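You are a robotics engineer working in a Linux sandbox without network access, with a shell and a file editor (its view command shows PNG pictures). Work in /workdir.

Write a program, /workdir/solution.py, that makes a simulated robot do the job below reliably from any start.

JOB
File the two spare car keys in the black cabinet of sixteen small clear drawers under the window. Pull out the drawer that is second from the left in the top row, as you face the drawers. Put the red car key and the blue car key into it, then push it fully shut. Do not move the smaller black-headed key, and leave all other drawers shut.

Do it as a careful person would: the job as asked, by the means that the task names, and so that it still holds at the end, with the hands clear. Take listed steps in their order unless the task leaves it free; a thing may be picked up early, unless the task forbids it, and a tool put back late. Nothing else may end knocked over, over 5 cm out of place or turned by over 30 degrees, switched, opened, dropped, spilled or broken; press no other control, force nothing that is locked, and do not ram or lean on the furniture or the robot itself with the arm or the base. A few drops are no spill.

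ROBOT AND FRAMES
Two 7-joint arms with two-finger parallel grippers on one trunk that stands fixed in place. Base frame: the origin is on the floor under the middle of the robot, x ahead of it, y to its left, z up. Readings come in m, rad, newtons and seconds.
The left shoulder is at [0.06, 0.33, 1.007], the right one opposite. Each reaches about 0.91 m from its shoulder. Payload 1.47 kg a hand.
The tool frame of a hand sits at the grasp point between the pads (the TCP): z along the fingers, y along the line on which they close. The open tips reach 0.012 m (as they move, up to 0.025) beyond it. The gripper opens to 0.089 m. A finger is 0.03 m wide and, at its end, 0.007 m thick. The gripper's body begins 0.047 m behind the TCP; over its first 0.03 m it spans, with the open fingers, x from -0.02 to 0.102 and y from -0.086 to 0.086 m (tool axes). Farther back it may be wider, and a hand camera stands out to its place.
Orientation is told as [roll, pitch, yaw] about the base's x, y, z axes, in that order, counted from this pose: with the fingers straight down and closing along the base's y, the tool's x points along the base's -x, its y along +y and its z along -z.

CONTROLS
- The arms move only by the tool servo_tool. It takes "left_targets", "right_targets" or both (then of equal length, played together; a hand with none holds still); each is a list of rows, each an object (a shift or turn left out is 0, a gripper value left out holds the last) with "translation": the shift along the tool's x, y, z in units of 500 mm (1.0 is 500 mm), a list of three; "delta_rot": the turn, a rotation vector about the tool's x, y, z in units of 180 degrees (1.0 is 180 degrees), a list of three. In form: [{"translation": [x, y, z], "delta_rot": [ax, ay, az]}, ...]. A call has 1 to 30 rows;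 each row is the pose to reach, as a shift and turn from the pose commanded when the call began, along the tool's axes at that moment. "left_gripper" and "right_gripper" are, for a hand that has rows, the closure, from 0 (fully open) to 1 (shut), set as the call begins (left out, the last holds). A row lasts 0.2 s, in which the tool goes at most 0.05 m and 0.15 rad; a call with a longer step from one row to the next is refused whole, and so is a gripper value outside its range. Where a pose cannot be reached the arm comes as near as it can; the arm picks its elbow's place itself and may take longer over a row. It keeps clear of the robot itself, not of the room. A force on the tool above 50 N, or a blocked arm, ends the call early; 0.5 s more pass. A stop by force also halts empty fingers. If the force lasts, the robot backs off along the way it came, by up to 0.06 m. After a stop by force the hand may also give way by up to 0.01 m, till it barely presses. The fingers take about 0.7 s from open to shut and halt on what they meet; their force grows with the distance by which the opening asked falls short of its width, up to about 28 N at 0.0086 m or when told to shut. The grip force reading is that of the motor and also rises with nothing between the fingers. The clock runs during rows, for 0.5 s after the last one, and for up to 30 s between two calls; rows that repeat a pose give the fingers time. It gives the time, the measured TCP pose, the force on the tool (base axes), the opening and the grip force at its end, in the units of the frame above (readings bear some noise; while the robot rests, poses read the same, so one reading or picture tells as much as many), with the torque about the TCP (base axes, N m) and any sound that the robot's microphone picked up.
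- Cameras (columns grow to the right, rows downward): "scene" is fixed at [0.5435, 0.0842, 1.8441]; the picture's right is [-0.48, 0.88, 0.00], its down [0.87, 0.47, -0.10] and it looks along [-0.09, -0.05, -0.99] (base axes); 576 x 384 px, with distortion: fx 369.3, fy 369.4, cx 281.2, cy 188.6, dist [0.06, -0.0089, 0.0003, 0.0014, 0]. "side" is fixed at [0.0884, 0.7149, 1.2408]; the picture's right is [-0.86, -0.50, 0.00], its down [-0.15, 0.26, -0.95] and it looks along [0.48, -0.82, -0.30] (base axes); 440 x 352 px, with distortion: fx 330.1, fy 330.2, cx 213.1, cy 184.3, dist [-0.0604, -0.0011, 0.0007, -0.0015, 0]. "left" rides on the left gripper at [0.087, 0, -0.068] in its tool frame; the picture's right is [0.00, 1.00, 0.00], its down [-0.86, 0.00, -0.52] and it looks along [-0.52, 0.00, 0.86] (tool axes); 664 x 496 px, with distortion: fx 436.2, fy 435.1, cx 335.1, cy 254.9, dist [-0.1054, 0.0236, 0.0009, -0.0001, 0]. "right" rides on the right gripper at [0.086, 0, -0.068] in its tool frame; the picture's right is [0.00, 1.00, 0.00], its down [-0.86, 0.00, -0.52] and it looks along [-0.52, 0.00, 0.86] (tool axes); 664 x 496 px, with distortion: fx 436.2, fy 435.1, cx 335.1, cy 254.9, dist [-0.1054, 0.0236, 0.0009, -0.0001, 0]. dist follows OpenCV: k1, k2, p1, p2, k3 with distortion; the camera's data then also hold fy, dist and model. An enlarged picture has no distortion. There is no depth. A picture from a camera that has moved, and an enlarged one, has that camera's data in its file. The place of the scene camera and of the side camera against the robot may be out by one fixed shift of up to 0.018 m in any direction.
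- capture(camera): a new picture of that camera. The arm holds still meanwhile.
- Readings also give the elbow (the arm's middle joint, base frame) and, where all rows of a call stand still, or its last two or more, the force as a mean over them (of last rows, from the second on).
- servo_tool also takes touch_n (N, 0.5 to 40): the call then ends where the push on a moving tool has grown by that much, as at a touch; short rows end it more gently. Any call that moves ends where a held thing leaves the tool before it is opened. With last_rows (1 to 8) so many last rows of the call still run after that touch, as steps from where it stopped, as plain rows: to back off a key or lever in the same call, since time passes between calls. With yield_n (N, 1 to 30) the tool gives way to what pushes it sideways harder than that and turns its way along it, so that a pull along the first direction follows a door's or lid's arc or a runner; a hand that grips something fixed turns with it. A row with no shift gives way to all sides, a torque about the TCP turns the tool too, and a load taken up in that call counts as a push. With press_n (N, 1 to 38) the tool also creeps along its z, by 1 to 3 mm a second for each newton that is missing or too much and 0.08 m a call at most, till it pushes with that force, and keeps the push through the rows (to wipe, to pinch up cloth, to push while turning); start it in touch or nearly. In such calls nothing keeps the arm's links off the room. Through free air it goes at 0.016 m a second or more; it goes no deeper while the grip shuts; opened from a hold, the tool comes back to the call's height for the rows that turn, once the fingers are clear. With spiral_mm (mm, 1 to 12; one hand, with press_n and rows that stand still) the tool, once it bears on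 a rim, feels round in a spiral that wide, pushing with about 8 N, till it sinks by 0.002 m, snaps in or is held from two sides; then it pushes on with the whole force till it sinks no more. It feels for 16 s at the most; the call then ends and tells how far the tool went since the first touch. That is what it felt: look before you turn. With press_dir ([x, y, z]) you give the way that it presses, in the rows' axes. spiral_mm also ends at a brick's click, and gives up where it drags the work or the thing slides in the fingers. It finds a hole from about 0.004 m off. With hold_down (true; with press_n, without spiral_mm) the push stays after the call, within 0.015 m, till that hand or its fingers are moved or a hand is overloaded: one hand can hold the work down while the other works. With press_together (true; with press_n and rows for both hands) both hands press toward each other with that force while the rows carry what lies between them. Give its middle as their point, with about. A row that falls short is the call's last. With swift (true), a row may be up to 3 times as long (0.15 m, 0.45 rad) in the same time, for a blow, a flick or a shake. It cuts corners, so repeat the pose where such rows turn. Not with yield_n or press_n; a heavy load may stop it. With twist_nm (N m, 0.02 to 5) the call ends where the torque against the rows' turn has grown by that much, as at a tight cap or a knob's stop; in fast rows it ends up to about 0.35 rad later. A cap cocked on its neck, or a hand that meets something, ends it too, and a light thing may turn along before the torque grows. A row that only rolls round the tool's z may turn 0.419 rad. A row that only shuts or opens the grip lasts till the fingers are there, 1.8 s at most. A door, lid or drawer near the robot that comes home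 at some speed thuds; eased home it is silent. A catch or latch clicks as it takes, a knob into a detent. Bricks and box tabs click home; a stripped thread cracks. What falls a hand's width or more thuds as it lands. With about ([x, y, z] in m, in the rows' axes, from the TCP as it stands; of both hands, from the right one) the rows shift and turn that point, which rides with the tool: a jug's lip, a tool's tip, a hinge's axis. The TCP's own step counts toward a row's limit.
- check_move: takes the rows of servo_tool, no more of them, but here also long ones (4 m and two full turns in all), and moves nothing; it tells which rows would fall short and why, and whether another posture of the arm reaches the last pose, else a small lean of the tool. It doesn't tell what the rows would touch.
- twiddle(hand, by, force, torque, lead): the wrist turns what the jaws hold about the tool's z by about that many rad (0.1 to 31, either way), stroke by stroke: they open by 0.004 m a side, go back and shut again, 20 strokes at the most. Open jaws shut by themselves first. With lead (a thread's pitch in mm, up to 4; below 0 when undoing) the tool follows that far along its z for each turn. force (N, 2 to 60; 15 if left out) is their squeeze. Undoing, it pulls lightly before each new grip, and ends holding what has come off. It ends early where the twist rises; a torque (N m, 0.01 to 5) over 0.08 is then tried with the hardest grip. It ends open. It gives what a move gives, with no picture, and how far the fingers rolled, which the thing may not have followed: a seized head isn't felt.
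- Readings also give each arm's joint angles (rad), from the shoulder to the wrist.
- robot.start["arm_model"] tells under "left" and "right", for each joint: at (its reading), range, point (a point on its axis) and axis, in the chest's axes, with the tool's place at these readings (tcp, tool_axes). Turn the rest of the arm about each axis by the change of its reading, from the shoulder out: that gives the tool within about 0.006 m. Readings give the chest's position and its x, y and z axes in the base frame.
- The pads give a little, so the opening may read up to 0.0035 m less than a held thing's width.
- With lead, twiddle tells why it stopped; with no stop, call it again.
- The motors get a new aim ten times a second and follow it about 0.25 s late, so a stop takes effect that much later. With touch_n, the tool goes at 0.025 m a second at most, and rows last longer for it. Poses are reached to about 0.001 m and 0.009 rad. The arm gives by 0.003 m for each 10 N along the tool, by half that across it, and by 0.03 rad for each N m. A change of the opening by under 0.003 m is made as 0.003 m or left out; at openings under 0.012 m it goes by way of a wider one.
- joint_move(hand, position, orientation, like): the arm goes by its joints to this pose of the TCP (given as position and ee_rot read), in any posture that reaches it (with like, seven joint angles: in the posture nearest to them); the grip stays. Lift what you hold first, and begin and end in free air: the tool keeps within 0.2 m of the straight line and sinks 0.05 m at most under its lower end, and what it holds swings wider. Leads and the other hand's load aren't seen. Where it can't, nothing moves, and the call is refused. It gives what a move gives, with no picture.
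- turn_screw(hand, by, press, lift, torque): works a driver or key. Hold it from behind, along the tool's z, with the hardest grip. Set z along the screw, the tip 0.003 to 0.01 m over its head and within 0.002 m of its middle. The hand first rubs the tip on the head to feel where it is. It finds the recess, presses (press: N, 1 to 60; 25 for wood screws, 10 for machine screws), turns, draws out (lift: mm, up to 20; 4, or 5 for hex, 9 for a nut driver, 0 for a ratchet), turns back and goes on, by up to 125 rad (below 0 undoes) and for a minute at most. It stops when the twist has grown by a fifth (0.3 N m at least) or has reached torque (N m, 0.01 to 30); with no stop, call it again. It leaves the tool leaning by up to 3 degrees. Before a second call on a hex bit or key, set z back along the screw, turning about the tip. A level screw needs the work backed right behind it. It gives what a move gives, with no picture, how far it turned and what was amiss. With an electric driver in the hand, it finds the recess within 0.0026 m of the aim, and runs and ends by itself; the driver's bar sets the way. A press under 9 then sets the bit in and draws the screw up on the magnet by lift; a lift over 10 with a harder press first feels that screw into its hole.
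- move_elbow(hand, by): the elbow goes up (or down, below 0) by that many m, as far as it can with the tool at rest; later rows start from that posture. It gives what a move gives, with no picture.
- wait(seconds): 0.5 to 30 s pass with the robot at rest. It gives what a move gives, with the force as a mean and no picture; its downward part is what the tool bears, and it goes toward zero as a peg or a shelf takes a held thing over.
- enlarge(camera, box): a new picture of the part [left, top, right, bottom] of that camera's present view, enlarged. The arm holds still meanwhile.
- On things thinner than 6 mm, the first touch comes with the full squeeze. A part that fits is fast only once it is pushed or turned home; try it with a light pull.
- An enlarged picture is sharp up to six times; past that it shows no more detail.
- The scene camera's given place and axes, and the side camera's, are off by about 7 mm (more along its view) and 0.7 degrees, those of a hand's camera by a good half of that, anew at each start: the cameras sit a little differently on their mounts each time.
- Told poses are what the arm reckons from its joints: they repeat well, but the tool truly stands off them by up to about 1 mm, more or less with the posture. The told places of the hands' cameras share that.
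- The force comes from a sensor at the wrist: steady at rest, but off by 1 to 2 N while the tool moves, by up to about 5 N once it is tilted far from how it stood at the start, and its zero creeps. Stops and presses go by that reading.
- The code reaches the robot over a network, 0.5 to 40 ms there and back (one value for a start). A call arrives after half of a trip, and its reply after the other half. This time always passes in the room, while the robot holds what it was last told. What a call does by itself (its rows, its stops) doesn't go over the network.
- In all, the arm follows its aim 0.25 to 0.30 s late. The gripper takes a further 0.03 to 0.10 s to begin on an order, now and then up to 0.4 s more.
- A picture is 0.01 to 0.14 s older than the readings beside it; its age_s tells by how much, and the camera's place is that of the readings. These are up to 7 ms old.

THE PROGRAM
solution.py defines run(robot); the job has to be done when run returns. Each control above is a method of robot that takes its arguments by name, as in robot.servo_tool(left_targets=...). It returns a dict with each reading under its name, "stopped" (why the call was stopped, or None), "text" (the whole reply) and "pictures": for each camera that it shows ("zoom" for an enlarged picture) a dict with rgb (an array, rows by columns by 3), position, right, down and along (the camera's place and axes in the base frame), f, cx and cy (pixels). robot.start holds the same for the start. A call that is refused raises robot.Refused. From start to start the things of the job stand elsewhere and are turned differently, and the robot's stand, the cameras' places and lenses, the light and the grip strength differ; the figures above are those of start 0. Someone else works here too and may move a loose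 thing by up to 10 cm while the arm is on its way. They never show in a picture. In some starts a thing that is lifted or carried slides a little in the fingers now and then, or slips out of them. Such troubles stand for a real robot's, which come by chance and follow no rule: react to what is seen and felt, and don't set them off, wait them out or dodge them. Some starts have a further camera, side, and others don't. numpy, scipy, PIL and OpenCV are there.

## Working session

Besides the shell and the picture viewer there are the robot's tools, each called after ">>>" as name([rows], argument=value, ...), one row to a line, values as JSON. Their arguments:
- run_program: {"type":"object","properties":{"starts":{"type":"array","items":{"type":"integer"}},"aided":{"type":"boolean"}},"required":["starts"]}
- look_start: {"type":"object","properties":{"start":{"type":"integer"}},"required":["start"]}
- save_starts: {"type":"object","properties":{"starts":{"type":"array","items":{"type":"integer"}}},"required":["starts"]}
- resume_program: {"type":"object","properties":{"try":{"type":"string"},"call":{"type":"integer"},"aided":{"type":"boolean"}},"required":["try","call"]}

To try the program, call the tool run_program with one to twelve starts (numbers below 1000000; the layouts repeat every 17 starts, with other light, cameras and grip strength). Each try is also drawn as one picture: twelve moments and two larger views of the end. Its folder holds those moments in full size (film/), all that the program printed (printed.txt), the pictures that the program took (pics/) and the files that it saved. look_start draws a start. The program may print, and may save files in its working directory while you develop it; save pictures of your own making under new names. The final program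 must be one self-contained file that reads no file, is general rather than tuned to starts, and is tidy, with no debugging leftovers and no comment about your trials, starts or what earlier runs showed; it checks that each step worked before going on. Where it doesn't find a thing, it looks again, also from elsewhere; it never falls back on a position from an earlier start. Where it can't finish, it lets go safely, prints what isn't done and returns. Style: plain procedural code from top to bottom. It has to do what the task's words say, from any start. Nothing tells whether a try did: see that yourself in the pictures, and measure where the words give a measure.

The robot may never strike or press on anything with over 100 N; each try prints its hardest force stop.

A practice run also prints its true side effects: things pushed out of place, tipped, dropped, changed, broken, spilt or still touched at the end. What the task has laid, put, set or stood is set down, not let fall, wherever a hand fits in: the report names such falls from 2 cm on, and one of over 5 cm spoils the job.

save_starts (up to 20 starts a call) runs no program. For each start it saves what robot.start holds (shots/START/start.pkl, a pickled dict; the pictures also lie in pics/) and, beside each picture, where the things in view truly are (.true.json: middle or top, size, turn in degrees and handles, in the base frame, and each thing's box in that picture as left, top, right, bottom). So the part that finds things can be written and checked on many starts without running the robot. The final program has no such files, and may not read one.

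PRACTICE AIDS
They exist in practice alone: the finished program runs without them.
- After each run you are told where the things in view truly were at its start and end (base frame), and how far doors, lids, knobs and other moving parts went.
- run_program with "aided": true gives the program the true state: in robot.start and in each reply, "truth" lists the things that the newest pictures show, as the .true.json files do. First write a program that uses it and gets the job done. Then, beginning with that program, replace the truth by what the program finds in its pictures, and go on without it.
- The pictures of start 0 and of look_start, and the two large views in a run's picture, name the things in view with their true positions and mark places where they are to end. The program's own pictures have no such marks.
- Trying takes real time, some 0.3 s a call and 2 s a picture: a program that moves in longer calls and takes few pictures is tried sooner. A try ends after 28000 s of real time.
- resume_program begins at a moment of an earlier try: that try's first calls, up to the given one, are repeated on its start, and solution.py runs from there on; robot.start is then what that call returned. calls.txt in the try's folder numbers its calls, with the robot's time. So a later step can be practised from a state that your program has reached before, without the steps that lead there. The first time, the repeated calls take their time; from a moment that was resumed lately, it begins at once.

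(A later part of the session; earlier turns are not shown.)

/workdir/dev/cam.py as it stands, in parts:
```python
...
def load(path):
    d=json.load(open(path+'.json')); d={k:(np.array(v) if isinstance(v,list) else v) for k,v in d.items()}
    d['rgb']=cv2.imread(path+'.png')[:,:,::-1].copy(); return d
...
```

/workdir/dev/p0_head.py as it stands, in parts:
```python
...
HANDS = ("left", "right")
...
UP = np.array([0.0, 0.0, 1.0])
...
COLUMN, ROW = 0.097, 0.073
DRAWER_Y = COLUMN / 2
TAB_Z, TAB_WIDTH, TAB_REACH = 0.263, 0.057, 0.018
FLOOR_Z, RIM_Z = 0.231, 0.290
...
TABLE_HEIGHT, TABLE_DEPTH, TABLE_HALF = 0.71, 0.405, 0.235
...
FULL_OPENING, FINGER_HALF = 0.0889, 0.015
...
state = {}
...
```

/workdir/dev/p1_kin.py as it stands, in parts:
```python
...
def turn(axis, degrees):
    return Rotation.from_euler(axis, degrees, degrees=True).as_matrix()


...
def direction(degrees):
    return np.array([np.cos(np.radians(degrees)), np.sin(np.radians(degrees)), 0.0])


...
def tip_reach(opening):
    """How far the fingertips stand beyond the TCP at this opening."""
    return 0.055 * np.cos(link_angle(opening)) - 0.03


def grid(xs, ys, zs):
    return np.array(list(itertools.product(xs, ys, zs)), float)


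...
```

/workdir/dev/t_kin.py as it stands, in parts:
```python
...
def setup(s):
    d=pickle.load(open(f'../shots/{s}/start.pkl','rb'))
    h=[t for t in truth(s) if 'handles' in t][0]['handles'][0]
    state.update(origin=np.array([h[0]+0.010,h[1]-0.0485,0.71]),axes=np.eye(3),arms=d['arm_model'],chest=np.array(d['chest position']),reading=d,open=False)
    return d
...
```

>>> run_program(starts=[3,5,8,13,16,11], aided=true)

```text
start 3: the program ran to its end; ended at 34 s after 20 calls; force stops 0; side effects: none; picture: runs/004_start3/film.png
truly, at the start (base frame, m): top second sundries cabinet drawer middle [0.86, 0.059, 0.958], slid to 0.0 (shut 0.0, open 0.125); car key middle [0.634, 0.121, 0.716], turned 114.0 degrees; top second sundries cabinet drawer inside top [0.861, 0.059, 0.941], turned -90.0 degrees; car key middle [0.62, -0.207, 0.716], turned 8.0 degrees
truly, at the end (base frame, m): top second sundries cabinet drawer middle [0.86, 0.059, 0.958], slid to 0.0 (shut 0.0, open 0.125); car key middle [0.634, 0.121, 0.716], turned 114.0 degrees; car key middle [0.62, -0.207, 0.716], turned 8.0 degrees
truly, parts that move: top second sundries cabinet drawer slides from 0 (shut) to 125 (open) mm: 0 at the start, 0 to 0 on the way, 0 at the end; top third sundries cabinet drawer slides from 0 (shut) to 125 (open) mm: 0 at the start, 0 to 0 on the way, 0 at the end; top right sundries cabinet drawer slides from 0 (shut) to 125 (open) mm: 0 at the start, 0 to 0 on the way, 0 at the end; second third sundries cabinet drawer slides from 0 (shut) to 125 (open) mm: 0 at the start, 0 to 0 on the way, 0 at the end; second second sundries cabinet drawer slides from 0 (shut) to 125 (open) mm: 0 at the start, 0 to 0 on the way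, 0 at the end; top left sundries cabinet drawer slides from 0 (shut) to 125 (open) mm: 0 at the start, 0 to 0 on the way, 0 at the end; second right sundries cabinet drawer slides from 0 (shut) to 125 (open) mm: 0 at the start, 0 to 0 on the way, 0 at the end; second left sundries cabinet drawer slides from 0 (shut) to 125 (open) mm: 0 at the start, 0 to 0 on the way, 0 at the end
left q [-0.332 -0.752 -0.049  1.973 -0.035  1.92  -0.38 ] dq [ 0.013 -0.004 -0.007  0.001 -0.003 -0.     0.008] c 0.304 None 3.1
right q [-0.333 -0.752 -0.049  1.972 -0.035  1.92  -0.38 ] dq [ 0.005 -0.002 -0.003  0.004 -0.002 -0.002  0.006] c 0.26 None 6.2
left q [ 0.748 -0.011  0.002  2.193 -1.77   0.718  2.127] dq [-0.142  0.001  0.143 -0.001  0.002 -0.002  0.001] c 0.1 None 9.8
left q [ 0.405 -0.097 -0.065  2.456 -0.241 -0.359  0.18 ] dq [-0.045 -0.002  0.037 -0.002 -0.035  0.005  0.036] c 0.169 None 12.8
left q [ 1.161  0.519 -0.237  1.506 -1.192  1.213  1.921] dq [ 0.017  0.001 -0.023  0.004  0.005 -0.007  0.006] c 0.149 None 15.6
left q [ 0.736 -0.132  0.037  2.018 -0.507  0.887  1.025] dq [-0.033 -0.001  0.031  0.001  0.006 -0.    -0.002] c 0.167 None 17.5
left q [-0.332 -0.752 -0.049  1.973 -0.035  1.92  -0.38 ] dq [ 0.011 -0.005 -0.005  0.003 -0.005 -0.005  0.005] c 0.157 None 19.9
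right q [ 0.796  0.034 -0.007  2.143 -1.736  0.748  2.112] dq [-0.148  0.001  0.154 -0.001  0.003  0.006 -0.005] c 0.036 None 23.5
right q [ 0.429 -0.073  0.014  2.433  0.015 -0.353 -0.011] dq [-0.192 -0.004  0.166 -0.002 -0.09   0.006  0.088] c 0.176 None 26.7
right q [ 1.191  0.587 -0.264  1.411 -1.149  1.229  1.889] dq [ 0.006  0.003 -0.008 -0.003  0.004 -0.     0.001] c 0.15 None 30.0
right q [ 0.785 -0.081  0.024  1.961 -0.52   0.91   1.06 ] dq [ 0.173 -0.001 -0.165  0.001 -0.021  0.005  0.013] c 0.156 None 31.8
right q [-0.333 -0.752 -0.049  1.972 -0.035  1.92  -0.38 ] dq [ 0.01  -0.002 -0.007  0.002 -0.002 -0.002  0.008] c 0.118 None 34.4

start 5: the program ran to its end; ended at 34 s after 20 calls; force stops 0; side effects: none; picture: runs/004_start5/film.png
truly, at the start (base frame, m): top second sundries cabinet drawer middle [0.76, -0.041, 0.958], slid to 0.0 (shut 0.0, open 0.125); car key middle [0.539, 0.083, 0.716], turned -146.0 degrees; top second sundries cabinet drawer inside top [0.761, -0.041, 0.941], turned -90.0 degrees; car key middle [0.528, -0.155, 0.716], turned 5.0 degrees
truly, at the end (base frame, m): top second sundries cabinet drawer middle [0.76, -0.041, 0.958], slid to 0.0 (shut 0.0, open 0.125); car key middle [0.539, 0.083, 0.716], turned -146.0 degrees; car key middle [0.528, -0.155, 0.716], turned 5.0 degrees
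truly, parts that move: top second sundries cabinet drawer slides from 0 (shut) to 125 (open) mm: 0 at the start, 0 to 0 on the way, 0 at the end; top third sundries cabinet drawer slides from 0 (shut) to 125 (open) mm: 0 at the start, 0 to 0 on the way, 0 at the end; second third sundries cabinet drawer slides from 0 (shut) to 125 (open) mm: 0 at the start, 0 to 0 on the way, 0 at the end; second second sundries cabinet drawer slides from 0 (shut) to 125 (open) mm: 0 at the start, 0 to 0 on the way, 0 at the end; top right sundries cabinet drawer slides from 0 (shut) to 125 (open) mm: 0 at the start, 0 to 0 on the way, 0 at the end; top left sundries cabinet drawer slides from 0 (shut) to 125 (open) mm: 0 at the start, 0 to 0 on the way, 0 at the end; second right sundries cabinet drawer slides from 0 (shut) to 125 (open) mm: 0 at the start, 0 to 0 on the way, 0 at the end; second left sundries cabinet drawer slides from 0 (shut) to 125 (open) mm: 0 at the start, 0 to 0 on the way, 0 at the end
left q [-0.333 -0.752 -0.049  1.972 -0.036  1.921 -0.381] dq [ 0.008 -0.    -0.003  0.002 -0.001 -0.001  0.011] c 0.173 None 3.0
right q [-0.332 -0.752 -0.049  1.972 -0.035  1.921 -0.38 ] dq [ 0.009 -0.002 -0.007  0.004  0.    -0.001  0.006] c 0.182 None 6.1
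left q [ 1.134  0.053 -0.019  2.124 -1.534  1.015  2.089] dq [-0.113  0.001  0.115 -0.    -0.002  0.003 -0.003] c 0.033 None 9.8
left q [-0.345 -0.429  0.97   2.567 -0.08  -0.287  0.453] dq [ 0.005  0.003 -0.008 -0.001 -0.019  0.006  0.013] c 0.169 None 12.4
left q [ 1.41   0.706 -0.296  1.226 -1.026  1.437  1.877] dq [-0.007  0.003  0.012 -0.008 -0.005  0.006 -0.001] c 0.126 None 15.1
left q [ 1.082 -0.051  0.016  1.899 -0.58   1.084  1.321] dq [ 0.133  0.002 -0.128 -0.002 -0.01   0.005  0.005] c 0.167 None 16.8
left q [-0.333 -0.752 -0.049  1.972 -0.036  1.921 -0.381] dq [ 0.014 -0.002 -0.005  0.002 -0.004 -0.001  0.007] c 0.06 None 19.4
right q [ 0.756 -0.454  0.029  2.619 -1.719  0.734  2.097] dq [-0.033  0.002  0.029 -0.001 -0.004 -0.013  0.011] c 0.065 None 23.0
right q [ 0.602 -0.587 -0.302  2.85  -0.034 -0.269 -0.154] dq [-0.005  0.004 -0.014  0.002 -0.062 -0.007  0.042] c 0.176 None 26.2
right q [ 1.126  0.122 -0.053  2.02  -1.283  1.323  2.095] dq [-0.07   0.002  0.076 -0.001 -0.009  0.01   0.005] c 0.157 None 29.6
right q [ 0.673 -0.577  0.122  2.399 -0.415  0.936  0.973] dq [ 0.002  0.001  0.    -0.003 -0.002  0.005  0.001] c 0.156 None 31.6
right q [-0.332 -0.752 -0.049  1.972 -0.035  1.921 -0.38 ] dq [ 0.009 -0.002 -0.003  0.    -0.003 -0.001  0.008] c 0.141 None 33.9

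start 8: the program ran to its end; ended at 30 s after 18 calls; force stops 0; side effects: none; picture: runs/004_start8/film.png
truly, at the start (base frame, m): top second sundries cabinet drawer middle [0.86, 0.109, 0.958], slid to 0.0 (shut 0.0, open 0.125); car key middle [0.456, 0.265, 0.716], turned 95.0 degrees; top second sundries cabinet drawer inside top [0.861, 0.109, 0.941], turned -90.0 degrees; car key middle [0.681, -0.1, 0.716], turned 10.0 degrees
truly, at the end (base frame, m): top second sundries cabinet drawer middle [0.86, 0.109, 0.958], slid to 0.0 (shut 0.0, open 0.125); car key middle [0.456, 0.265, 0.716], turned 95.0 degrees; car key middle [0.681, -0.1, 0.716], turned 10.0 degrees
truly, parts that move: top second sundries cabinet drawer slides from 0 (shut) to 125 (open) mm: 0 at the start, 0 to 0 on the way, 0 at the end; top third sundries cabinet drawer slides from 0 (shut) to 125 (open) mm: 0 at the start, 0 to 0 on the way, 0 at the end; second third sundries cabinet drawer slides from 0 (shut) to 125 (open) mm: 0 at the start, 0 to 0 on the way, 0 at the end; top right sundries cabinet drawer slides from 0 (shut) to 125 (open) mm: 0 at the start, 0 to 0 on the way, 0 at the end; second second sundries cabinet drawer slides from 0 (shut) to 125 (open) mm: 0 at the start, 0 to 0 on the way, 0 at the end; top left sundries cabinet drawer slides from 0 (shut) to 125 (open) mm: 0 at the start, 0 to 0 on the way, 0 at the end; second right sundries cabinet drawer slides from 0 (shut) to 125 (open) mm: 0 at the start, 0 to 0 on the way, 0 at the end; second left sundries cabinet drawer slides from 0 (shut) to 125 (open) mm: 0 at the start, 0 to 0 on the way, 0 at the end
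left q [-0.332 -0.752 -0.049  1.973 -0.035  1.92  -0.38 ] dq [ 0.023 -0.002 -0.01   0.003 -0.009 -0.002  0.015] c 0.312 None 3.1
right q [-0.332 -0.752 -0.049  1.973 -0.035  1.92  -0.38 ] dq [ 0.011 -0.002 -0.005  0.001 -0.003 -0.002  0.008] c 0.191 None 6.2
left q [ 0.642 -0.112  0.003  2.298 -1.862  0.634  2.167] dq [-0.033 -0.001  0.032  0.001  0.001 -0.     0.004] c 0.114 None 9.9
left q [ 0.448 -0.126 -0.324  2.453 -0.743 -0.393  0.531] dq [-0.01   0.002  0.001 -0.01  -0.041 -0.001  0.036] c 0.169 None 12.6
left q [ 1.069  0.374 -0.172  1.705 -1.283  1.178  1.981] dq [-0.006 -0.     0.008 -0.002 -0.002  0.002 -0.002] c 0.14 None 15.1
left q [ 0.614 -0.247  0.064  2.143 -0.459  0.834  0.921] dq [-0.028 -0.004  0.022  0.006  0.01  -0.01  -0.01 ] c 0.167 None 17.1
left q [-0.332 -0.752 -0.049  1.973 -0.035  1.92  -0.38 ] dq [ 0.009 -0.002 -0.005  0.001 -0.005 -0.002  0.003] c 0.181 None 19.4
not clear right [-0.233  0.     0.339] 0.017872596638631312
right q [ 0.689  0.019 -0.025  2.302  0.61  -0.365 -0.481] dq [-0.103  0.002  0.107 -0.002  0.01  -0.005 -0.011] c 0.05 None 22.7
right q [ 1.237  0.776 -0.322  1.132 -1.033  1.281  1.791] dq [ 0.011  0.001 -0.022  0.002  0.014 -0.007 -0.004] c 0.155 None 26.0
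right q [ 0.897  0.048 -0.014  1.809 -0.536  0.966  1.121] dq [ 0.026 -0.004 -0.026  0.004 -0.002 -0.004  0.001] c 0.157 None 27.6
right q [-0.332 -0.752 -0.049  1.973 -0.035  1.92  -0.38 ] dq [ 0.013 -0.004 -0.005  0.003 -0.005 -0.004  0.005] c 0.099 None 30.2

start 13: the program ran to its end; ended at 34 s after 18 calls; force stops 0; side effects: none; picture: runs/004_start13/film.png
truly, at the start (base frame, m): top second sundries cabinet drawer middle [0.91, -0.091, 0.958], slid to 0.0 (shut 0.0, open 0.125); car key middle [0.786, 0.057, 0.716], turned 101.0 degrees; top second sundries cabinet drawer inside top [0.912, -0.091, 0.941], turned -90.0 degrees; car key middle [0.743, -0.083, 0.716], turned 35.0 degrees
truly, at the end (base frame, m): top second sundries cabinet drawer middle [0.91, -0.091, 0.958], slid to 0.0 (shut 0.0, open 0.125); car key middle [0.786, 0.057, 0.716], turned 101.0 degrees; car key middle [0.743, -0.083, 0.716], turned 35.0 degrees
truly, parts that move: top second sundries cabinet drawer slides from 0 (shut) to 125 (open) mm: 0 at the start, 0 to 0 on the way, 0 at the end; top third sundries cabinet drawer slides from 0 (shut) to 125 (open) mm: 0 at the start, 0 to 0 on the way, 0 at the end; second second sundries cabinet drawer slides from 0 (shut) to 125 (open) mm: 0 at the start, 0 to 0 on the way, 0 at the end; second third sundries cabinet drawer slides from 0 (shut) to 125 (open) mm: 0 at the start, 0 to 0 on the way, 0 at the end; top left sundries cabinet drawer slides from 0 (shut) to 125 (open) mm: 0 at the start, 0 to 0 on the way, 0 at the end; top right sundries cabinet drawer slides from 0 (shut) to 125 (open) mm: 0 at the start, 0 to 0 on the way, 0 at the end; second left sundries cabinet drawer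 slides from 0 (shut) to 125 (open) mm: 0 at the start, 0 to 0 on the way, 0 at the end; second right sundries cabinet drawer slides from 0 (shut) to 125 (open) mm: 0 at the start, 0 to 0 on the way, 0 at the end
left q [-0.333 -0.752 -0.049  1.973 -0.036  1.92  -0.381] dq [ 0.021 -0.004 -0.012  0.001 -0.004 -0.002  0.013] c 0.325 None 3.0
right q [-0.331 -0.752 -0.049  1.973 -0.035  1.92  -0.379] dq [ 0.01   0.002 -0.007 -0.003 -0.003  0.002  0.007] c 0.33 None 6.0
left q [ 1.044  0.447 -0.192  1.624 -1.499  0.769  1.941] dq [-0.014 -0.     0.019  0.001 -0.011  0.008 -0.002] c 0.063 None 9.5
left q [ 1.25   0.325 -0.642  2.001  0.394 -0.245 -0.126] dq [ 0.024  0.005 -0.037  0.004 -0.05   0.002  0.056] c 0.169 None 12.8
no ik left [-0.204 -0.095  0.337]
left q [ 0.984  0.384 -0.097  1.371 -0.469  1.058  1.065] dq [-0.008  0.002  0.011 -0.003 -0.007  0.005  0.003] c 0.169 None 15.1
left q [-0.333 -0.752 -0.049  1.973 -0.036  1.92  -0.381] dq [ 0.01   0.    -0.007  0.001 -0.001 -0.002  0.001] c 0.113 None 17.6
right q [ 0.427 -0.09  -0.038  2.253 -2.117  0.435  2.291] dq [-0.055 -0.001  0.055 -0.002  0.007 -0.002  0.001] c 0.115 None 21.7
right q [ 1.582 -0.458 -1.322  2.389  0.245 -0.249 -0.699] dq [-0.002  0.001 -0.003  0.004 -0.029 -0.004  0.024] c 0.176 None 25.8
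right q [ 0.851  0.291 -0.128  1.819 -1.399  1.029  1.991] dq [ 0.011 -0.001 -0.013  0.001  0.004 -0.006 -0.005] c 0.157 None 29.5
right q [ 0.399 -0.255  0.053  2.172 -0.347  0.726  0.655] dq [-0.008 -0.002  0.008  0.003 -0.004 -0.003  0.005] c 0.157 None 31.8
right q [-0.331 -0.752 -0.049  1.973 -0.035  1.92  -0.379] dq [ 0.012 -0.005 -0.005  0.003 -0.005 -0.002  0.005] c 0.214 None 33.9

start 16: the program ran to its end; ended at 34 s after 20 calls; force stops 0; side effects: none; picture: runs/004_start16/film.png
truly, at the start (base frame, m): top second sundries cabinet drawer middle [0.86, 0.059, 0.958], slid to 0.0 (shut 0.0, open 0.125); car key middle [0.571, 0.22, 0.716], turned 170.0 degrees; top second sundries cabinet drawer inside top [0.861, 0.059, 0.941], turned -90.0 degrees; car key middle [0.618, -0.191, 0.716], turned 48.0 degrees
truly, at the end (base frame, m): top second sundries cabinet drawer middle [0.86, 0.059, 0.958], slid to 0.0 (shut 0.0, open 0.125); car key middle [0.571, 0.22, 0.716], turned 170.0 degrees; car key middle [0.618, -0.191, 0.716], turned 48.0 degrees
truly, parts that move: top second sundries cabinet drawer slides from 0 (shut) to 125 (open) mm: 0 at the start, 0 to 0 on the way, 0 at the end; top third sundries cabinet drawer slides from 0 (shut) to 125 (open) mm: 0 at the start, 0 to 0 on the way, 0 at the end; second second sundries cabinet drawer slides from 0 (shut) to 125 (open) mm: 0 at the start, 0 to 0 on the way, 0 at the end; second third sundries cabinet drawer slides from 0 (shut) to 125 (open) mm: 0 at the start, 0 to 0 on the way, 0 at the end; top left sundries cabinet drawer slides from 0 (shut) to 125 (open) mm: 0 at the start, 0 to 0 on the way, 0 at the end; top right sundries cabinet drawer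 slides from 0 (shut) to 125 (open) mm: 0 at the start, 0 to 0 on the way, 0 at the end; second left sundries cabinet drawer slides from 0 (shut) to 125 (open) mm: 0 at the start, 0 to 0 on the way, 0 at the end; second right sundries cabinet drawer slides from 0 (shut) to 125 (open) mm: 0 at the start, 0 to 0 on the way, 0 at the end
left q [-0.332 -0.751 -0.049  1.972 -0.036  1.92  -0.38 ] dq [ 0.02   0.001 -0.009 -0.    -0.004  0.002  0.01 ] c 0.265 None 3.2
right q [-0.332 -0.752 -0.049  1.972 -0.035  1.92  -0.38 ] dq [ 0.014  0.003 -0.007 -0.002 -0.007  0.003  0.01 ] c 0.233 None 6.4
left q [ 0.747 -0.011  0.002  2.193 -1.77   0.717  2.127] dq [-0.091  0.002  0.094  0.001  0.     0.002  0.002] c 0.1 None 9.9
left q [ 0.405 -0.097 -0.065  2.455 -0.243 -0.358  0.181] dq [-0.009 -0.001  0.009  0.002  0.006 -0.002 -0.005] c 0.169 None 13.0
left q [ 1.161  0.519 -0.237  1.506 -1.192  1.213  1.92 ] dq [ 0.    -0.002  0.001  0.004 -0.004 -0.     0.007] c 0.151 None 15.9
left q [ 0.736 -0.131  0.037  2.018 -0.506  0.887  1.025] dq [-0.022  0.     0.022  0.     0.     0.001  0.001] c 0.167 None 17.8
left q [-0.332 -0.751 -0.049  1.972 -0.036  1.92  -0.38 ] dq [ 0.007 -0.003 -0.003  0.004 -0.004 -0.002  0.006] c 0.157 None 20.1
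right q [ 0.796  0.034 -0.007  2.143 -1.737  0.748  2.112] dq [-0.122  0.001  0.124 -0.001  0.006  0.002 -0.005] c 0.037 None 23.7
right q [ 0.429 -0.073  0.014  2.433  0.016 -0.353 -0.011] dq [-0.218 -0.004  0.194 -0.    -0.093  0.002  0.091] c 0.176 None 26.9
right q [ 1.191  0.587 -0.264  1.411 -1.149  1.229  1.889] dq [ 0.017  0.001 -0.022  0.001  0.013 -0.009 -0.001] c 0.15 None 30.1
right q [ 0.785 -0.081  0.024  1.961 -0.52   0.91   1.06 ] dq [-0.008 -0.003  0.007  0.004 -0.002 -0.004  0.001] c 0.157 None 31.9
right q [-0.332 -0.752 -0.049  1.972 -0.035  1.92  -0.38 ] dq [ 0.009 -0.004 -0.005  0.002 -0.003 -0.004  0.005] c 0.121 None 34.3

start 11: the program ran to its end; ended at 33 s after 20 calls; force stops 0; side effects: none; picture: runs/004_start11/film.png
truly, at the start (base frame, m): top second sundries cabinet drawer middle [0.91, 0.059, 0.958], slid to 0.0 (shut 0.0, open 0.125); car key middle [0.478, 0.201, 0.716], turned 169.0 degrees; top second sundries cabinet drawer inside top [0.911, 0.059, 0.941], turned -90.0 degrees; car key middle [0.636, 0.013, 0.716], turned -165.0 degrees
truly, at the end (base frame, m): top second sundries cabinet drawer middle [0.91, 0.059, 0.958], slid to 0.0 (shut 0.0, open 0.125); car key middle [0.478, 0.201, 0.716], turned 169.0 degrees; car key middle [0.636, 0.013, 0.716], turned -165.0 degrees
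truly, parts that move: top second sundries cabinet drawer slides from 0 (shut) to 125 (open) mm: 0 at the start, 0 to 0 on the way, 0 at the end; top third sundries cabinet drawer slides from 0 (shut) to 125 (open) mm: 0 at the start, 0 to 0 on the way, 0 at the end; top left sundries cabinet drawer slides from 0 (shut) to 125 (open) mm: 0 at the start, 0 to 0 on the way, 0 at the end; second second sundries cabinet drawer slides from 0 (shut) to 125 (open) mm: 0 at the start, 0 to 0 on the way, 0 at the end; second third sundries cabinet drawer slides from 0 (shut) to 125 (open) mm: 0 at the start, 0 to 0 on the way, 0 at the end; top right sundries cabinet drawer slides from 0 (shut) to 125 (open) mm: 0 at the start, 0 to 0 on the way, 0 at the end; second left sundries cabinet drawer slides from 0 (shut) to 125 (open) mm: 0 at the start, 0 to 0 on the way, 0 at the end; second right sundries cabinet drawer slides from 0 (shut) to 125 (open) mm: 0 at the start, 0 to 0 on the way, 0 at the end
left q [-0.332 -0.752 -0.049  1.973 -0.035  1.92  -0.379] dq [ 0.007  0.002 -0.003 -0.003 -0.003  0.003  0.011] c 0.322 None 3.1
right q [-0.333 -0.752 -0.049  1.973 -0.036  1.92  -0.381] dq [ 0.015 -0.004 -0.007  0.003 -0.004 -0.004  0.007] c 0.247 None 6.3
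left q [ 0.684  0.109 -0.018  2.051 -1.808  0.644  2.118] dq [-0.15   0.003  0.159  0.    -0.004  0.019 -0.008] c 0.111 None 10.0
left q [ 0.189  0.057  0.066  2.265 -0.496 -0.347  0.39 ] dq [ 0.132  0.002 -0.146 -0.007 -0.05  -0.004  0.048] c 0.169 None 12.7
left q [ 1.102  0.633 -0.283  1.351 -1.15   1.141  1.844] dq [ 0.006 -0.001 -0.008  0.002  0.003 -0.003  0.004] c 0.138 None 15.2
left q [ 0.699 -0.009  0.003  1.893 -0.483  0.858  0.947] dq [ 0.116 -0.001 -0.115  0.002 -0.004  0.001  0.002] c 0.167 None 16.9
left q [-0.332 -0.752 -0.049  1.973 -0.035  1.92  -0.379] dq [ 0.009  0.    -0.005  0.001 -0.002  0.     0.002] c 0.175 None 19.4
right q [ 0.734  0.149 -0.032  2.004 -1.769  0.671  2.096] dq [-0.024 -0.001  0.027  0.001 -0.004  0.004  0.002] c 0.055 None 23.1
right q [ 0.3    0.071  0.044  2.261 -0.255 -0.333  0.199] dq [ 0.    -0.001  0.007  0.001  0.023  0.001 -0.019] c 0.176 None 26.0
right q [ 1.125  0.703 -0.305  1.248 -1.102  1.163  1.807] dq [ 0.022  0.002 -0.035  0.005  0.018 -0.015 -0.002] c 0.143 None 28.9
right q [ 0.746  0.037 -0.01   1.837 -0.492  0.882  0.978] dq [ 0.114  0.001 -0.114 -0.001  0.    -0.002  0.003] c 0.157 None 30.7
right q [-0.333 -0.752 -0.049  1.973 -0.036  1.92  -0.381] dq [ 0.012 -0.005 -0.003  0.003 -0.006 -0.002  0.009] c 0.137 None 33.0
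```

```bash
cd /workdir/dev; cat > p2_cab.py <<'E'


# ---------------------------------------------------------------- seeing the cabinet

def camera_of(picture, mount, origin, axes):
    """The picture with its camera's pose, corrected by the mount's error, in the given frame."""
    told = np.array([picture["right"], picture["down"], picture["along"]], float).T
    place = np.array(picture["position"], float) + told @ mount[:3]
    return dict(picture, place=axes.T @ (place - origin),
                axes=axes.T @ told @ Rotation.from_rotvec(mount[3:]).as_matrix())


def lens(view):
    matrix = np.array([[view["f"], 0, view["cx"]], [0, view.get("fy", view["f"]), view["cy"]], [0, 0, 1.0]])
    return matrix, np.array(view.get("dist", np.zeros(5)), float)


def project(view, points):
    """Pixels of the points; those behind the camera or far off its axis land outside the picture."""
    matrix, (k1, k2, p1, p2, k3) = lens(view)
    local = (points - view["place"]) @ view["axes"]
    depth = np.maximum(local[..., 2], 1e-3)
    x, y = local[..., 0] / depth, local[..., 1] / depth
    r2 = x * x + y * y
    scale = 1 + r2 * (k1 + r2 * (k2 + r2 * k3))
    u = matrix[0, 2] + matrix[0, 0] * (x * scale + 2 * p1 * x * y + p2 * (r2 + 2 * x * x))
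    v = matrix[1, 2] + matrix[1, 1] * (y * scale + p1 * (r2 + 2 * y * y) + 2 * p2 * x * y)
    return np.where((r2 < 2.0)[..., None], np.stack([u, v], -1), -100.0)


def sample(image, pixels):
    """The float image's values at the pixels, NaN outside it."""
    table = pixels.reshape(-1, pixels.shape[-2], 2).astype(np.float32)
    values = cv2.remap(image, table, None, cv2.INTER_LINEAR,
                       borderMode=cv2.BORDER_CONSTANT, borderValue=(np.nan,) * 3)
    return values.reshape(pixels.shape[:-1] + image.shape[2:])


def finger_mask(picture, opening):
    """The pixels that the hand's own fingers may cover."""
    tilt = np.array([[0.0, -0.856, -0.517], [1.0, 0.0, 0.0], [0.0, -0.517, 0.856]])
    view = dict(picture, place=np.array([0.087, 0.0, -0.068]), axes=tilt)
    mask = np.zeros(picture["rgb"].shape[:2], np.uint8)
    for side in (-1, 1):
        corners = grid([-0.021, 0.021], side * (opening / 2 + np.array([-0.005, 0.02])),
                       [tip_reach(opening) + 0.006, -0.035])
        cv2.fillConvexPoly(mask, cv2.convexHull(project(view, corners).astype(np.int32)), 1)
    return mask > 0


def brightness(picture):
    grey = cv2.GaussianBlur(picture["rgb"].astype(np.float32).mean(2), (0, 0), 0.7)
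    grey[finger_mask(picture, FULL_OPENING)] = np.nan
    return grey


def search_cabinet(picture, xs, ys, yaws):
    """The score, origin and yaw (base frame) at which a dark grid best matches the picture."""
    view = camera_of(picture, np.zeros(6), np.zeros(3), np.eye(3))
    shade = np.log(brightness(picture) + 15.0)
    pitch = COLUMN / 32
    lateral = np.arange(ys[0] - 70 * pitch, ys[1] + 70 * pitch, pitch)
    levels = np.array([[0.003 + ROW * row + d for d in (0.0, 0.014, 0.028, 0.058)] for row in range(5)])
    shifts = np.arange(70, len(lateral) - 70)
    best = (-np.inf, None, None)
    for x, yaw in itertools.product(xs, yaws):
        start = np.array([x, np.mean(ys), TABLE_HEIGHT])
        along = start + np.outer(lateral - np.mean(ys), direction(yaw + 90))
        strip = sample(shade, project(view, along + levels[..., None, None] * UP))
        faces = strip[:4, 1:].mean(1)
        upright = np.minimum(np.roll(faces, 4, 1), np.roll(faces, -4, 1)) - faces
        level = np.minimum(strip[:3, 3], strip[1:4, 1]) - strip[1:4, 0]
        level = np.vstack([level, strip[0, 1] - strip[0, 0], strip[3, 3] - strip[4, 0]])
        rims = [np.roll(faces, -4, 1) - faces, np.roll(faces, 4, 1) - faces]
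        upright, level, *rims = [np.nan_to_num(np.clip(c, -0.35, 0.35)).sum(0) for c in [upright, level] + rims]
        score = sum(upright[shifts + k] for k in (-32, 0, 32)) + rims[0][shifts - 64] + rims[1][shifts + 64]
        score = score + sum(level[shifts + k] for k in range(-56, 57, 16)) / 2
        if score.max() > best[0]:
            best = (score.max(), along[shifts[score.argmax()]], yaw)
    return best[0] / 14.0, best[1], best[2]


def grid_marks():
    """Middles of short pieces of the inner shelves and dividers, the way across each, and along it."""
    dividers = grid([0.0], COLUMN * np.arange(-1, 2), (ROW * np.arange(4)[:, None] + [0.018, 0.056]).ravel())
    shelves = grid([0.0], (COLUMN * np.arange(-2, 2)[:, None] + [0.018, 0.079]).ravel(), ROW * np.arange(1, 4))
    across = np.array([[0.0, 1.0, 0.0]] * len(dividers) + [UP] * len(shelves))
    middles = np.vstack([dividers + [DIVIDER_DEPTH, 0, 0], shelves + [SHELF_DEPTH, 0, SHELF_Z]])
    return middles, across, across[:, [0, 2, 1]]


def measure_grid(view):
    """Finds the dark bars near where the view expects them: their indices and sight rays."""
    middles, across, along = grid_marks()
    offsets = np.arange(-0.016, 0.0161, 0.0004)
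    points = (middles[:, None, None] + np.linspace(-0.005, 0.005, 9)[:, None, None] * along[:, None, None]
              + offsets[:, None] * across[:, None, None])
    profiles = sample(brightness(view), project(view, points)).mean(1)
    indices, found = [], []
    for index, profile in enumerate(profiles):
        if np.isnan(profile).any():
            continue
        dark = 25 + int(ndimage.uniform_filter1d(profile, 9)[25:-25].argmin())
        flank = min(profile[dark:dark + 25].max(), profile[dark - 24:dark].max())
        half = (flank + profile[dark]) / 2
        if flank < 1.25 * profile[dark] + 6:
            continue
        edges = []
        for way in (-1, 1):
            out = dark + way * int(np.argmax(profile[dark::way] > half))
            edges.append(offsets[out] - way * 0.0004 * (profile[out] - half) / (profile[out] - profile[out - way]))
        indices.append(index)
        found.append(middles[index] + np.mean(edges) * across[index])
    local = (np.array(found).reshape(-1, 3) - view["place"]) @ view["axes"]
    return np.array(indices, int), local / np.linalg.norm(local, axis=1, keepdims=True)


def fit_cabinet(shots):
    """Fits the cabinet's pose and both hand cameras' mounts to (hand, picture, origin, yaw) shots."""
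    middles, across, along = grid_marks()

    def views(values):
        mounts = dict(zip(HANDS, values[4:].reshape(2, 6)))
        return [camera_of(shot[1], mounts[shot[0]], values[:3], turn("z", np.degrees(values[3]))) for shot in shots]

    def misfit(values):
        parts = [(values[2:3] - TABLE_HEIGHT) / 0.02, values[4:] / np.tile([0.004] * 3 + [0.007] * 3, 2)]
        for view, (indices, rays) in zip(views(values), seen):
            normals = np.cross(middles[indices] - view["place"], along[indices])
            normals /= np.linalg.norm(normals, axis=1, keepdims=True)
            parts.append(np.sum(normals * (rays @ view["axes"].T), 1) * view["f"])
        return np.concatenate(parts)

    seen = [measure_grid(camera_of(picture, np.zeros(6), origin, turn("z", yaw))) for _, picture, origin, yaw in shots]
    values = np.concatenate([shots[-1][2], [np.radians(shots[-1][3])], np.zeros(12)])
    for _ in range(3):
        values = optimize.least_squares(misfit, values, loss="soft_l1", x_scale=0.005).x
        seen = [measure_grid(view) for view in views(values)]
    agreeing = np.sum(np.abs(misfit(values)[13:]) < 1.5) / (len(shots) * len(middles))
    return values[:3], turn("z", np.degrees(values[3])), dict(zip(HANDS, values[4:].reshape(2, 6))), agreeing
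E
cat >> p0_head.py <<'E'
E
python3 - <<'E'
s=open('/workdir/dev/p0_head.py').read()
s=s.replace("DRAWER_Y = COLUMN / 2\n","DIVIDER_DEPTH, SHELF_DEPTH, SHELF_Z = 0.002, 0.002, 0.003\nDRAWER_Y = COLUMN / 2\n")
open('/workdir/dev/p0_head.py','w').write(s)
E
cat > t_cab.py <<'E'
exec(open('t_kin.py').read().split("if __name__")[0]); exec(open('p2_cab.py').read())
import glob,sys
np.set_printoptions(precision=1)
if len(sys.argv)>1:
  for s in range(17):
    d=setup(s); o=state['origin']; out=[]
    for hand in HANDS:
        t0=time.time(); sc,p,yaw=search_cabinet(d['pictures'][hand],np.arange(0.55,1.0,0.006),(-0.35,0.35),np.arange(-15,16,3))
        out+=[hand,round(sc,2),(p-o)[:2]*1000,yaw,round(time.time()-t0,1)]
    print(s,*out)
else:
  for f in sorted(glob.glob('../runs/00[34]_*/views.pkl')):
    d=pickle.load(open(f,'rb')); o=d['origin']; shots=[]; scs=[]
    for hand,name,pic,_ in d['views']:
        if name=='top': continue
        sc,p,yaw=search_cabinet(pic,o[0]+np.arange(-0.03,0.031,0.003),(o[1]-0.03,o[1]+0.03),np.arange(-3,3.1,1.5))
        shots.append((hand,pic,p,yaw)); scs.append(round(sc,2))
    t0=time.time(); org,ax,m,ag=fit_cabinet(shots)
    print(f[8:20],(org-o)*1000,round(np.degrees(np.arctan2(ax[1,0],ax[0,0])),2),m['left']*1000,m['right']*1000,round(ag,2),min(scs),round(time.time()-t0,1))
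E
python3 t_cab.py 1; python3 t_cab.py
```

```text
0 left 0.65 [11.   0.2] 0 0.4 right 0.66 [-7.   0.2] 0 0.4
1 left 0.68 [3.  4.8] 0 0.4 right 0.68 [3.  1.8] 0 0.4
2 left 0.65 [-15.    4.8] 0 0.4 right 0.76 [-3.  -7.4] 0 0.4
3 left 0.7 [-3.   9.3] 0 0.4 right 0.76 [-15.  -11.9] 0 0.4
4 left 0.52 [ 9.  98.8] 0 0.4 right 0.42 [-3.  -4.3] 0 0.4
5 left 0.61 [ 7.  -2.8] 0 0.4 right 0.74 [ 1.  -8.9] 0 0.4
6 left 0.74 [-11.   -2.8] 0 0.4 right 0.52 [-5.   0.2] 0 0.4
7 left 0.62 [-1.   9.3] 0 0.4 right 0.68 [-1.  -2.8] 0 0.4
8 left 0.86 [ 3.  -1.3] 0 0.4 right 0.46 [  5.6 -10.4] -3 0.4
9 left 0.45 [5.  1.7] 0 0.4 right 0.67 [-7.  -7.4] 0 0.4
10 left 0.49 [ 3.  -4.3] 0 0.4 right 0.64 [-3.  -4.3] 0 0.4
11 left 0.5 [7.  3.3] 0 0.4 right 0.56 [-5.   3.3] 0 0.4
12 left 0.63 [5.  3.3] 0 0.4 right 0.68 [ 5.  -5.8] 0 0.4
13 left 0.39 [ 13.  -10.4] 0 0.4 right 0.7 [ 7.  -4.4] 0 0.4
14 left 0.68 [ 3.  -4.3] 0 0.4 right 0.72 [ 3.  -7.4] 0 0.4
15 left 0.58 [1.  3.3] 0 0.4 right 0.71 [7.  0.2] 0 0.4
16 left 0.59 [3.  0.2] 0 0.4 right 0.6 [ 3.  -2.8] 0 0.4
003_start4/v [ 2.5 -0.4 -1.6] -0.22 [ 1.5  3.2  0.7  7.7  0.5 13.5] [-1.4  4.2  1.1  1.3  5.9  4.8] 0.89 0.42 0.6
004_start11/ [ 1.6  0.1 -3.9] 0.0 [-7.1  1.5 -2.  10.3 -1.5 -5.9] [-1.   0.7  0.3 -2.2 -3.6  1.1] 0.86 0.5 0.5
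004_start13/ [ 1.6 -0.6 -4.3] 0.01 [ 1.3  1.  14.2  8.6  1.4 -5.9] [-3.6  0.7  1.   3.9  4.1 -1.8] 0.87 0.39 0.4
004_start16/ [ 2.7 -1.3 -3.8] -0.26 [-0.7 -1.   7.   0.5 -4.7  2.7] [-0.5 -1.1  3.8 -0.3 -0.1 -4.3] 0.86 0.59 0.4
004_start3/v [ 2.2  1.1 -5.1] 0.16 [-2.9  2.1 -7.8  6.5 -3.3  3.4] [ 0.5  3.8  2.1 -5.8 12.8 -5.2] 0.9 0.7 0.4
004_start5/v [ 1.9  0.  -5. ] 0.08 [ 5.2 -2.6  1.5  6.9 -3.8  0.2] [ 4.   0.1  2.2  0.3  1.7 -1.2] 0.88 0.6 0.4
004_start8/v [ 2.  -0.3 -4.4] -0.02 [ 0.8 -1.   1.1  1.3  0.7  7.3] [ 1.6 -3.8 -0.2 -2.9  4.8 -2.8] 0.89 0.46 0.4
```

```bash
cd /workdir/dev; cat > t_glob.py <<'E'
exec(open('t_kin.py').read().split("if __name__")[0]); exec(open('p2_cab.py').read())
import glob,sys
np.set_printoptions(precision=2)
data=[]
for f in sorted(glob.glob('../runs/00[34]_*/views.pkl')):
    d=pickle.load(open(f,'rb')); o=d['origin']; shots=[]; names=[]
    for hand,name,pic,_ in d['views']:
        if name=='top': continue
        sc,p,yaw=search_cabinet(pic,o[0]+np.arange(-0.03,0.031,0.003),(o[1]-0.03,o[1]+0.03),np.arange(-3,3.1,1.5))
        shots.append((hand,pic,p,yaw)); names.append(name)
    org,ax,m,ag=fit_cabinet(shots)
    seen=[measure_grid(camera_of(s[1],m[s[0]],org,ax)) for s in shots]
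    data.append((o,shots,seen,m,names))
mid0,across,along=grid_marks(); isd=across[:,1]>0.5
mid0=mid0-np.where(isd[:,None],[DIVIDER_DEPTH,0,0],[SHELF_DEPTH,0,SHELF_Z])
def res(v,detail=False):
    g=v[:8]; out=[]; det=[]
    mid=mid0*[1,1+g[3],1]+np.where(isd[:,None],[g[0],g[5],0],[g[1],0,g[2]]); mid[~isd,2]+=g[4]*(mid0[~isd,2]-0.146)
    for k,(o,shots,seen,m,names) in enumerate(data):
        mm=v[8+12*k:20+12*k]; out.append(mm/np.tile([0.004,0.004,0.007]+[0.007]*3,2))
        for s,(idx,rays),n in zip(shots,seen,names):
            view=camera_of(s[1],mm[:6] if s[0]=='left' else mm[6:],o,np.eye(3))
            nr=np.cross(mid[idx]-view['place'],along[idx]); nr/=np.linalg.norm(nr,axis=1,keepdims=True)
            r=np.sum(nr*(rays@view['axes'].T),1)*view['f']; out.append(r)
            dv=mid[idx]-view['place']
            det+= [(isd[i],np.degrees(np.arctan2(dv[j,1],dv[j,0])) if isd[i] else np.degrees(np.arctan2(-dv[j,2],dv[j,0])),r[j],n=='start') for j,i in enumerate(idx)]
    return np.array(det,float) if detail else np.concatenate(out+[g[6:]])
v=np.concatenate([np.zeros(8)]+[np.r_[d[3]['left'],d[3]['right']] for d in data])
v=optimize.least_squares(res,v,loss='soft_l1',f_scale=0.5,x_scale=0.005).x
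print('div depth, shelf depth, shelf z, colscale,rowscale,dy',v[:6]*1000)
print(v[8:].reshape(-1,6).mean(0)*1000,v[8:].reshape(-1,6).std(0)*1000)
D=res(v,True)
for t in (1,0):
    for a in range(-60,80,10):
        k=(D[:,0]==t)&(D[:,1]>=a)&(D[:,1]<a+10)
        if k.sum()>5: print('div' if t else 'shelf',a,k.sum(),round(np.median(D[k,2]),2),round(1.48*np.median(abs(D[k,2]-np.median(D[k,2]))),2))
E
python3 t_glob.py
```

```text
div depth, shelf depth, shelf z, colscale,rowscale,dy [ 4.49  1.07  3.65  2.99  2.8  -0.23]
[ 0.01 -2.04 -0.67 -2.28  0.71 -0.05] [3.12 3.39 4.9  5.91 4.08 5.25]
div -50 104 0.57 0.36
div -40 8 0.39 0.09
div -30 173 -0.33 0.42
div -20 141 -0.55 0.73
div -10 221 -0.05 0.68
div 0 219 0.1 0.52
div 10 141 0.53 0.58
div 20 147 0.23 0.53
div 30 16 -0.38 0.59
div 40 88 -0.64 0.38
shelf 20 32 -0.14 0.4
shelf 30 240 -0.05 0.34
shelf 40 480 0.04 0.34
shelf 50 372 -0.04 0.44
shelf 60 84 -0.0 0.37
```

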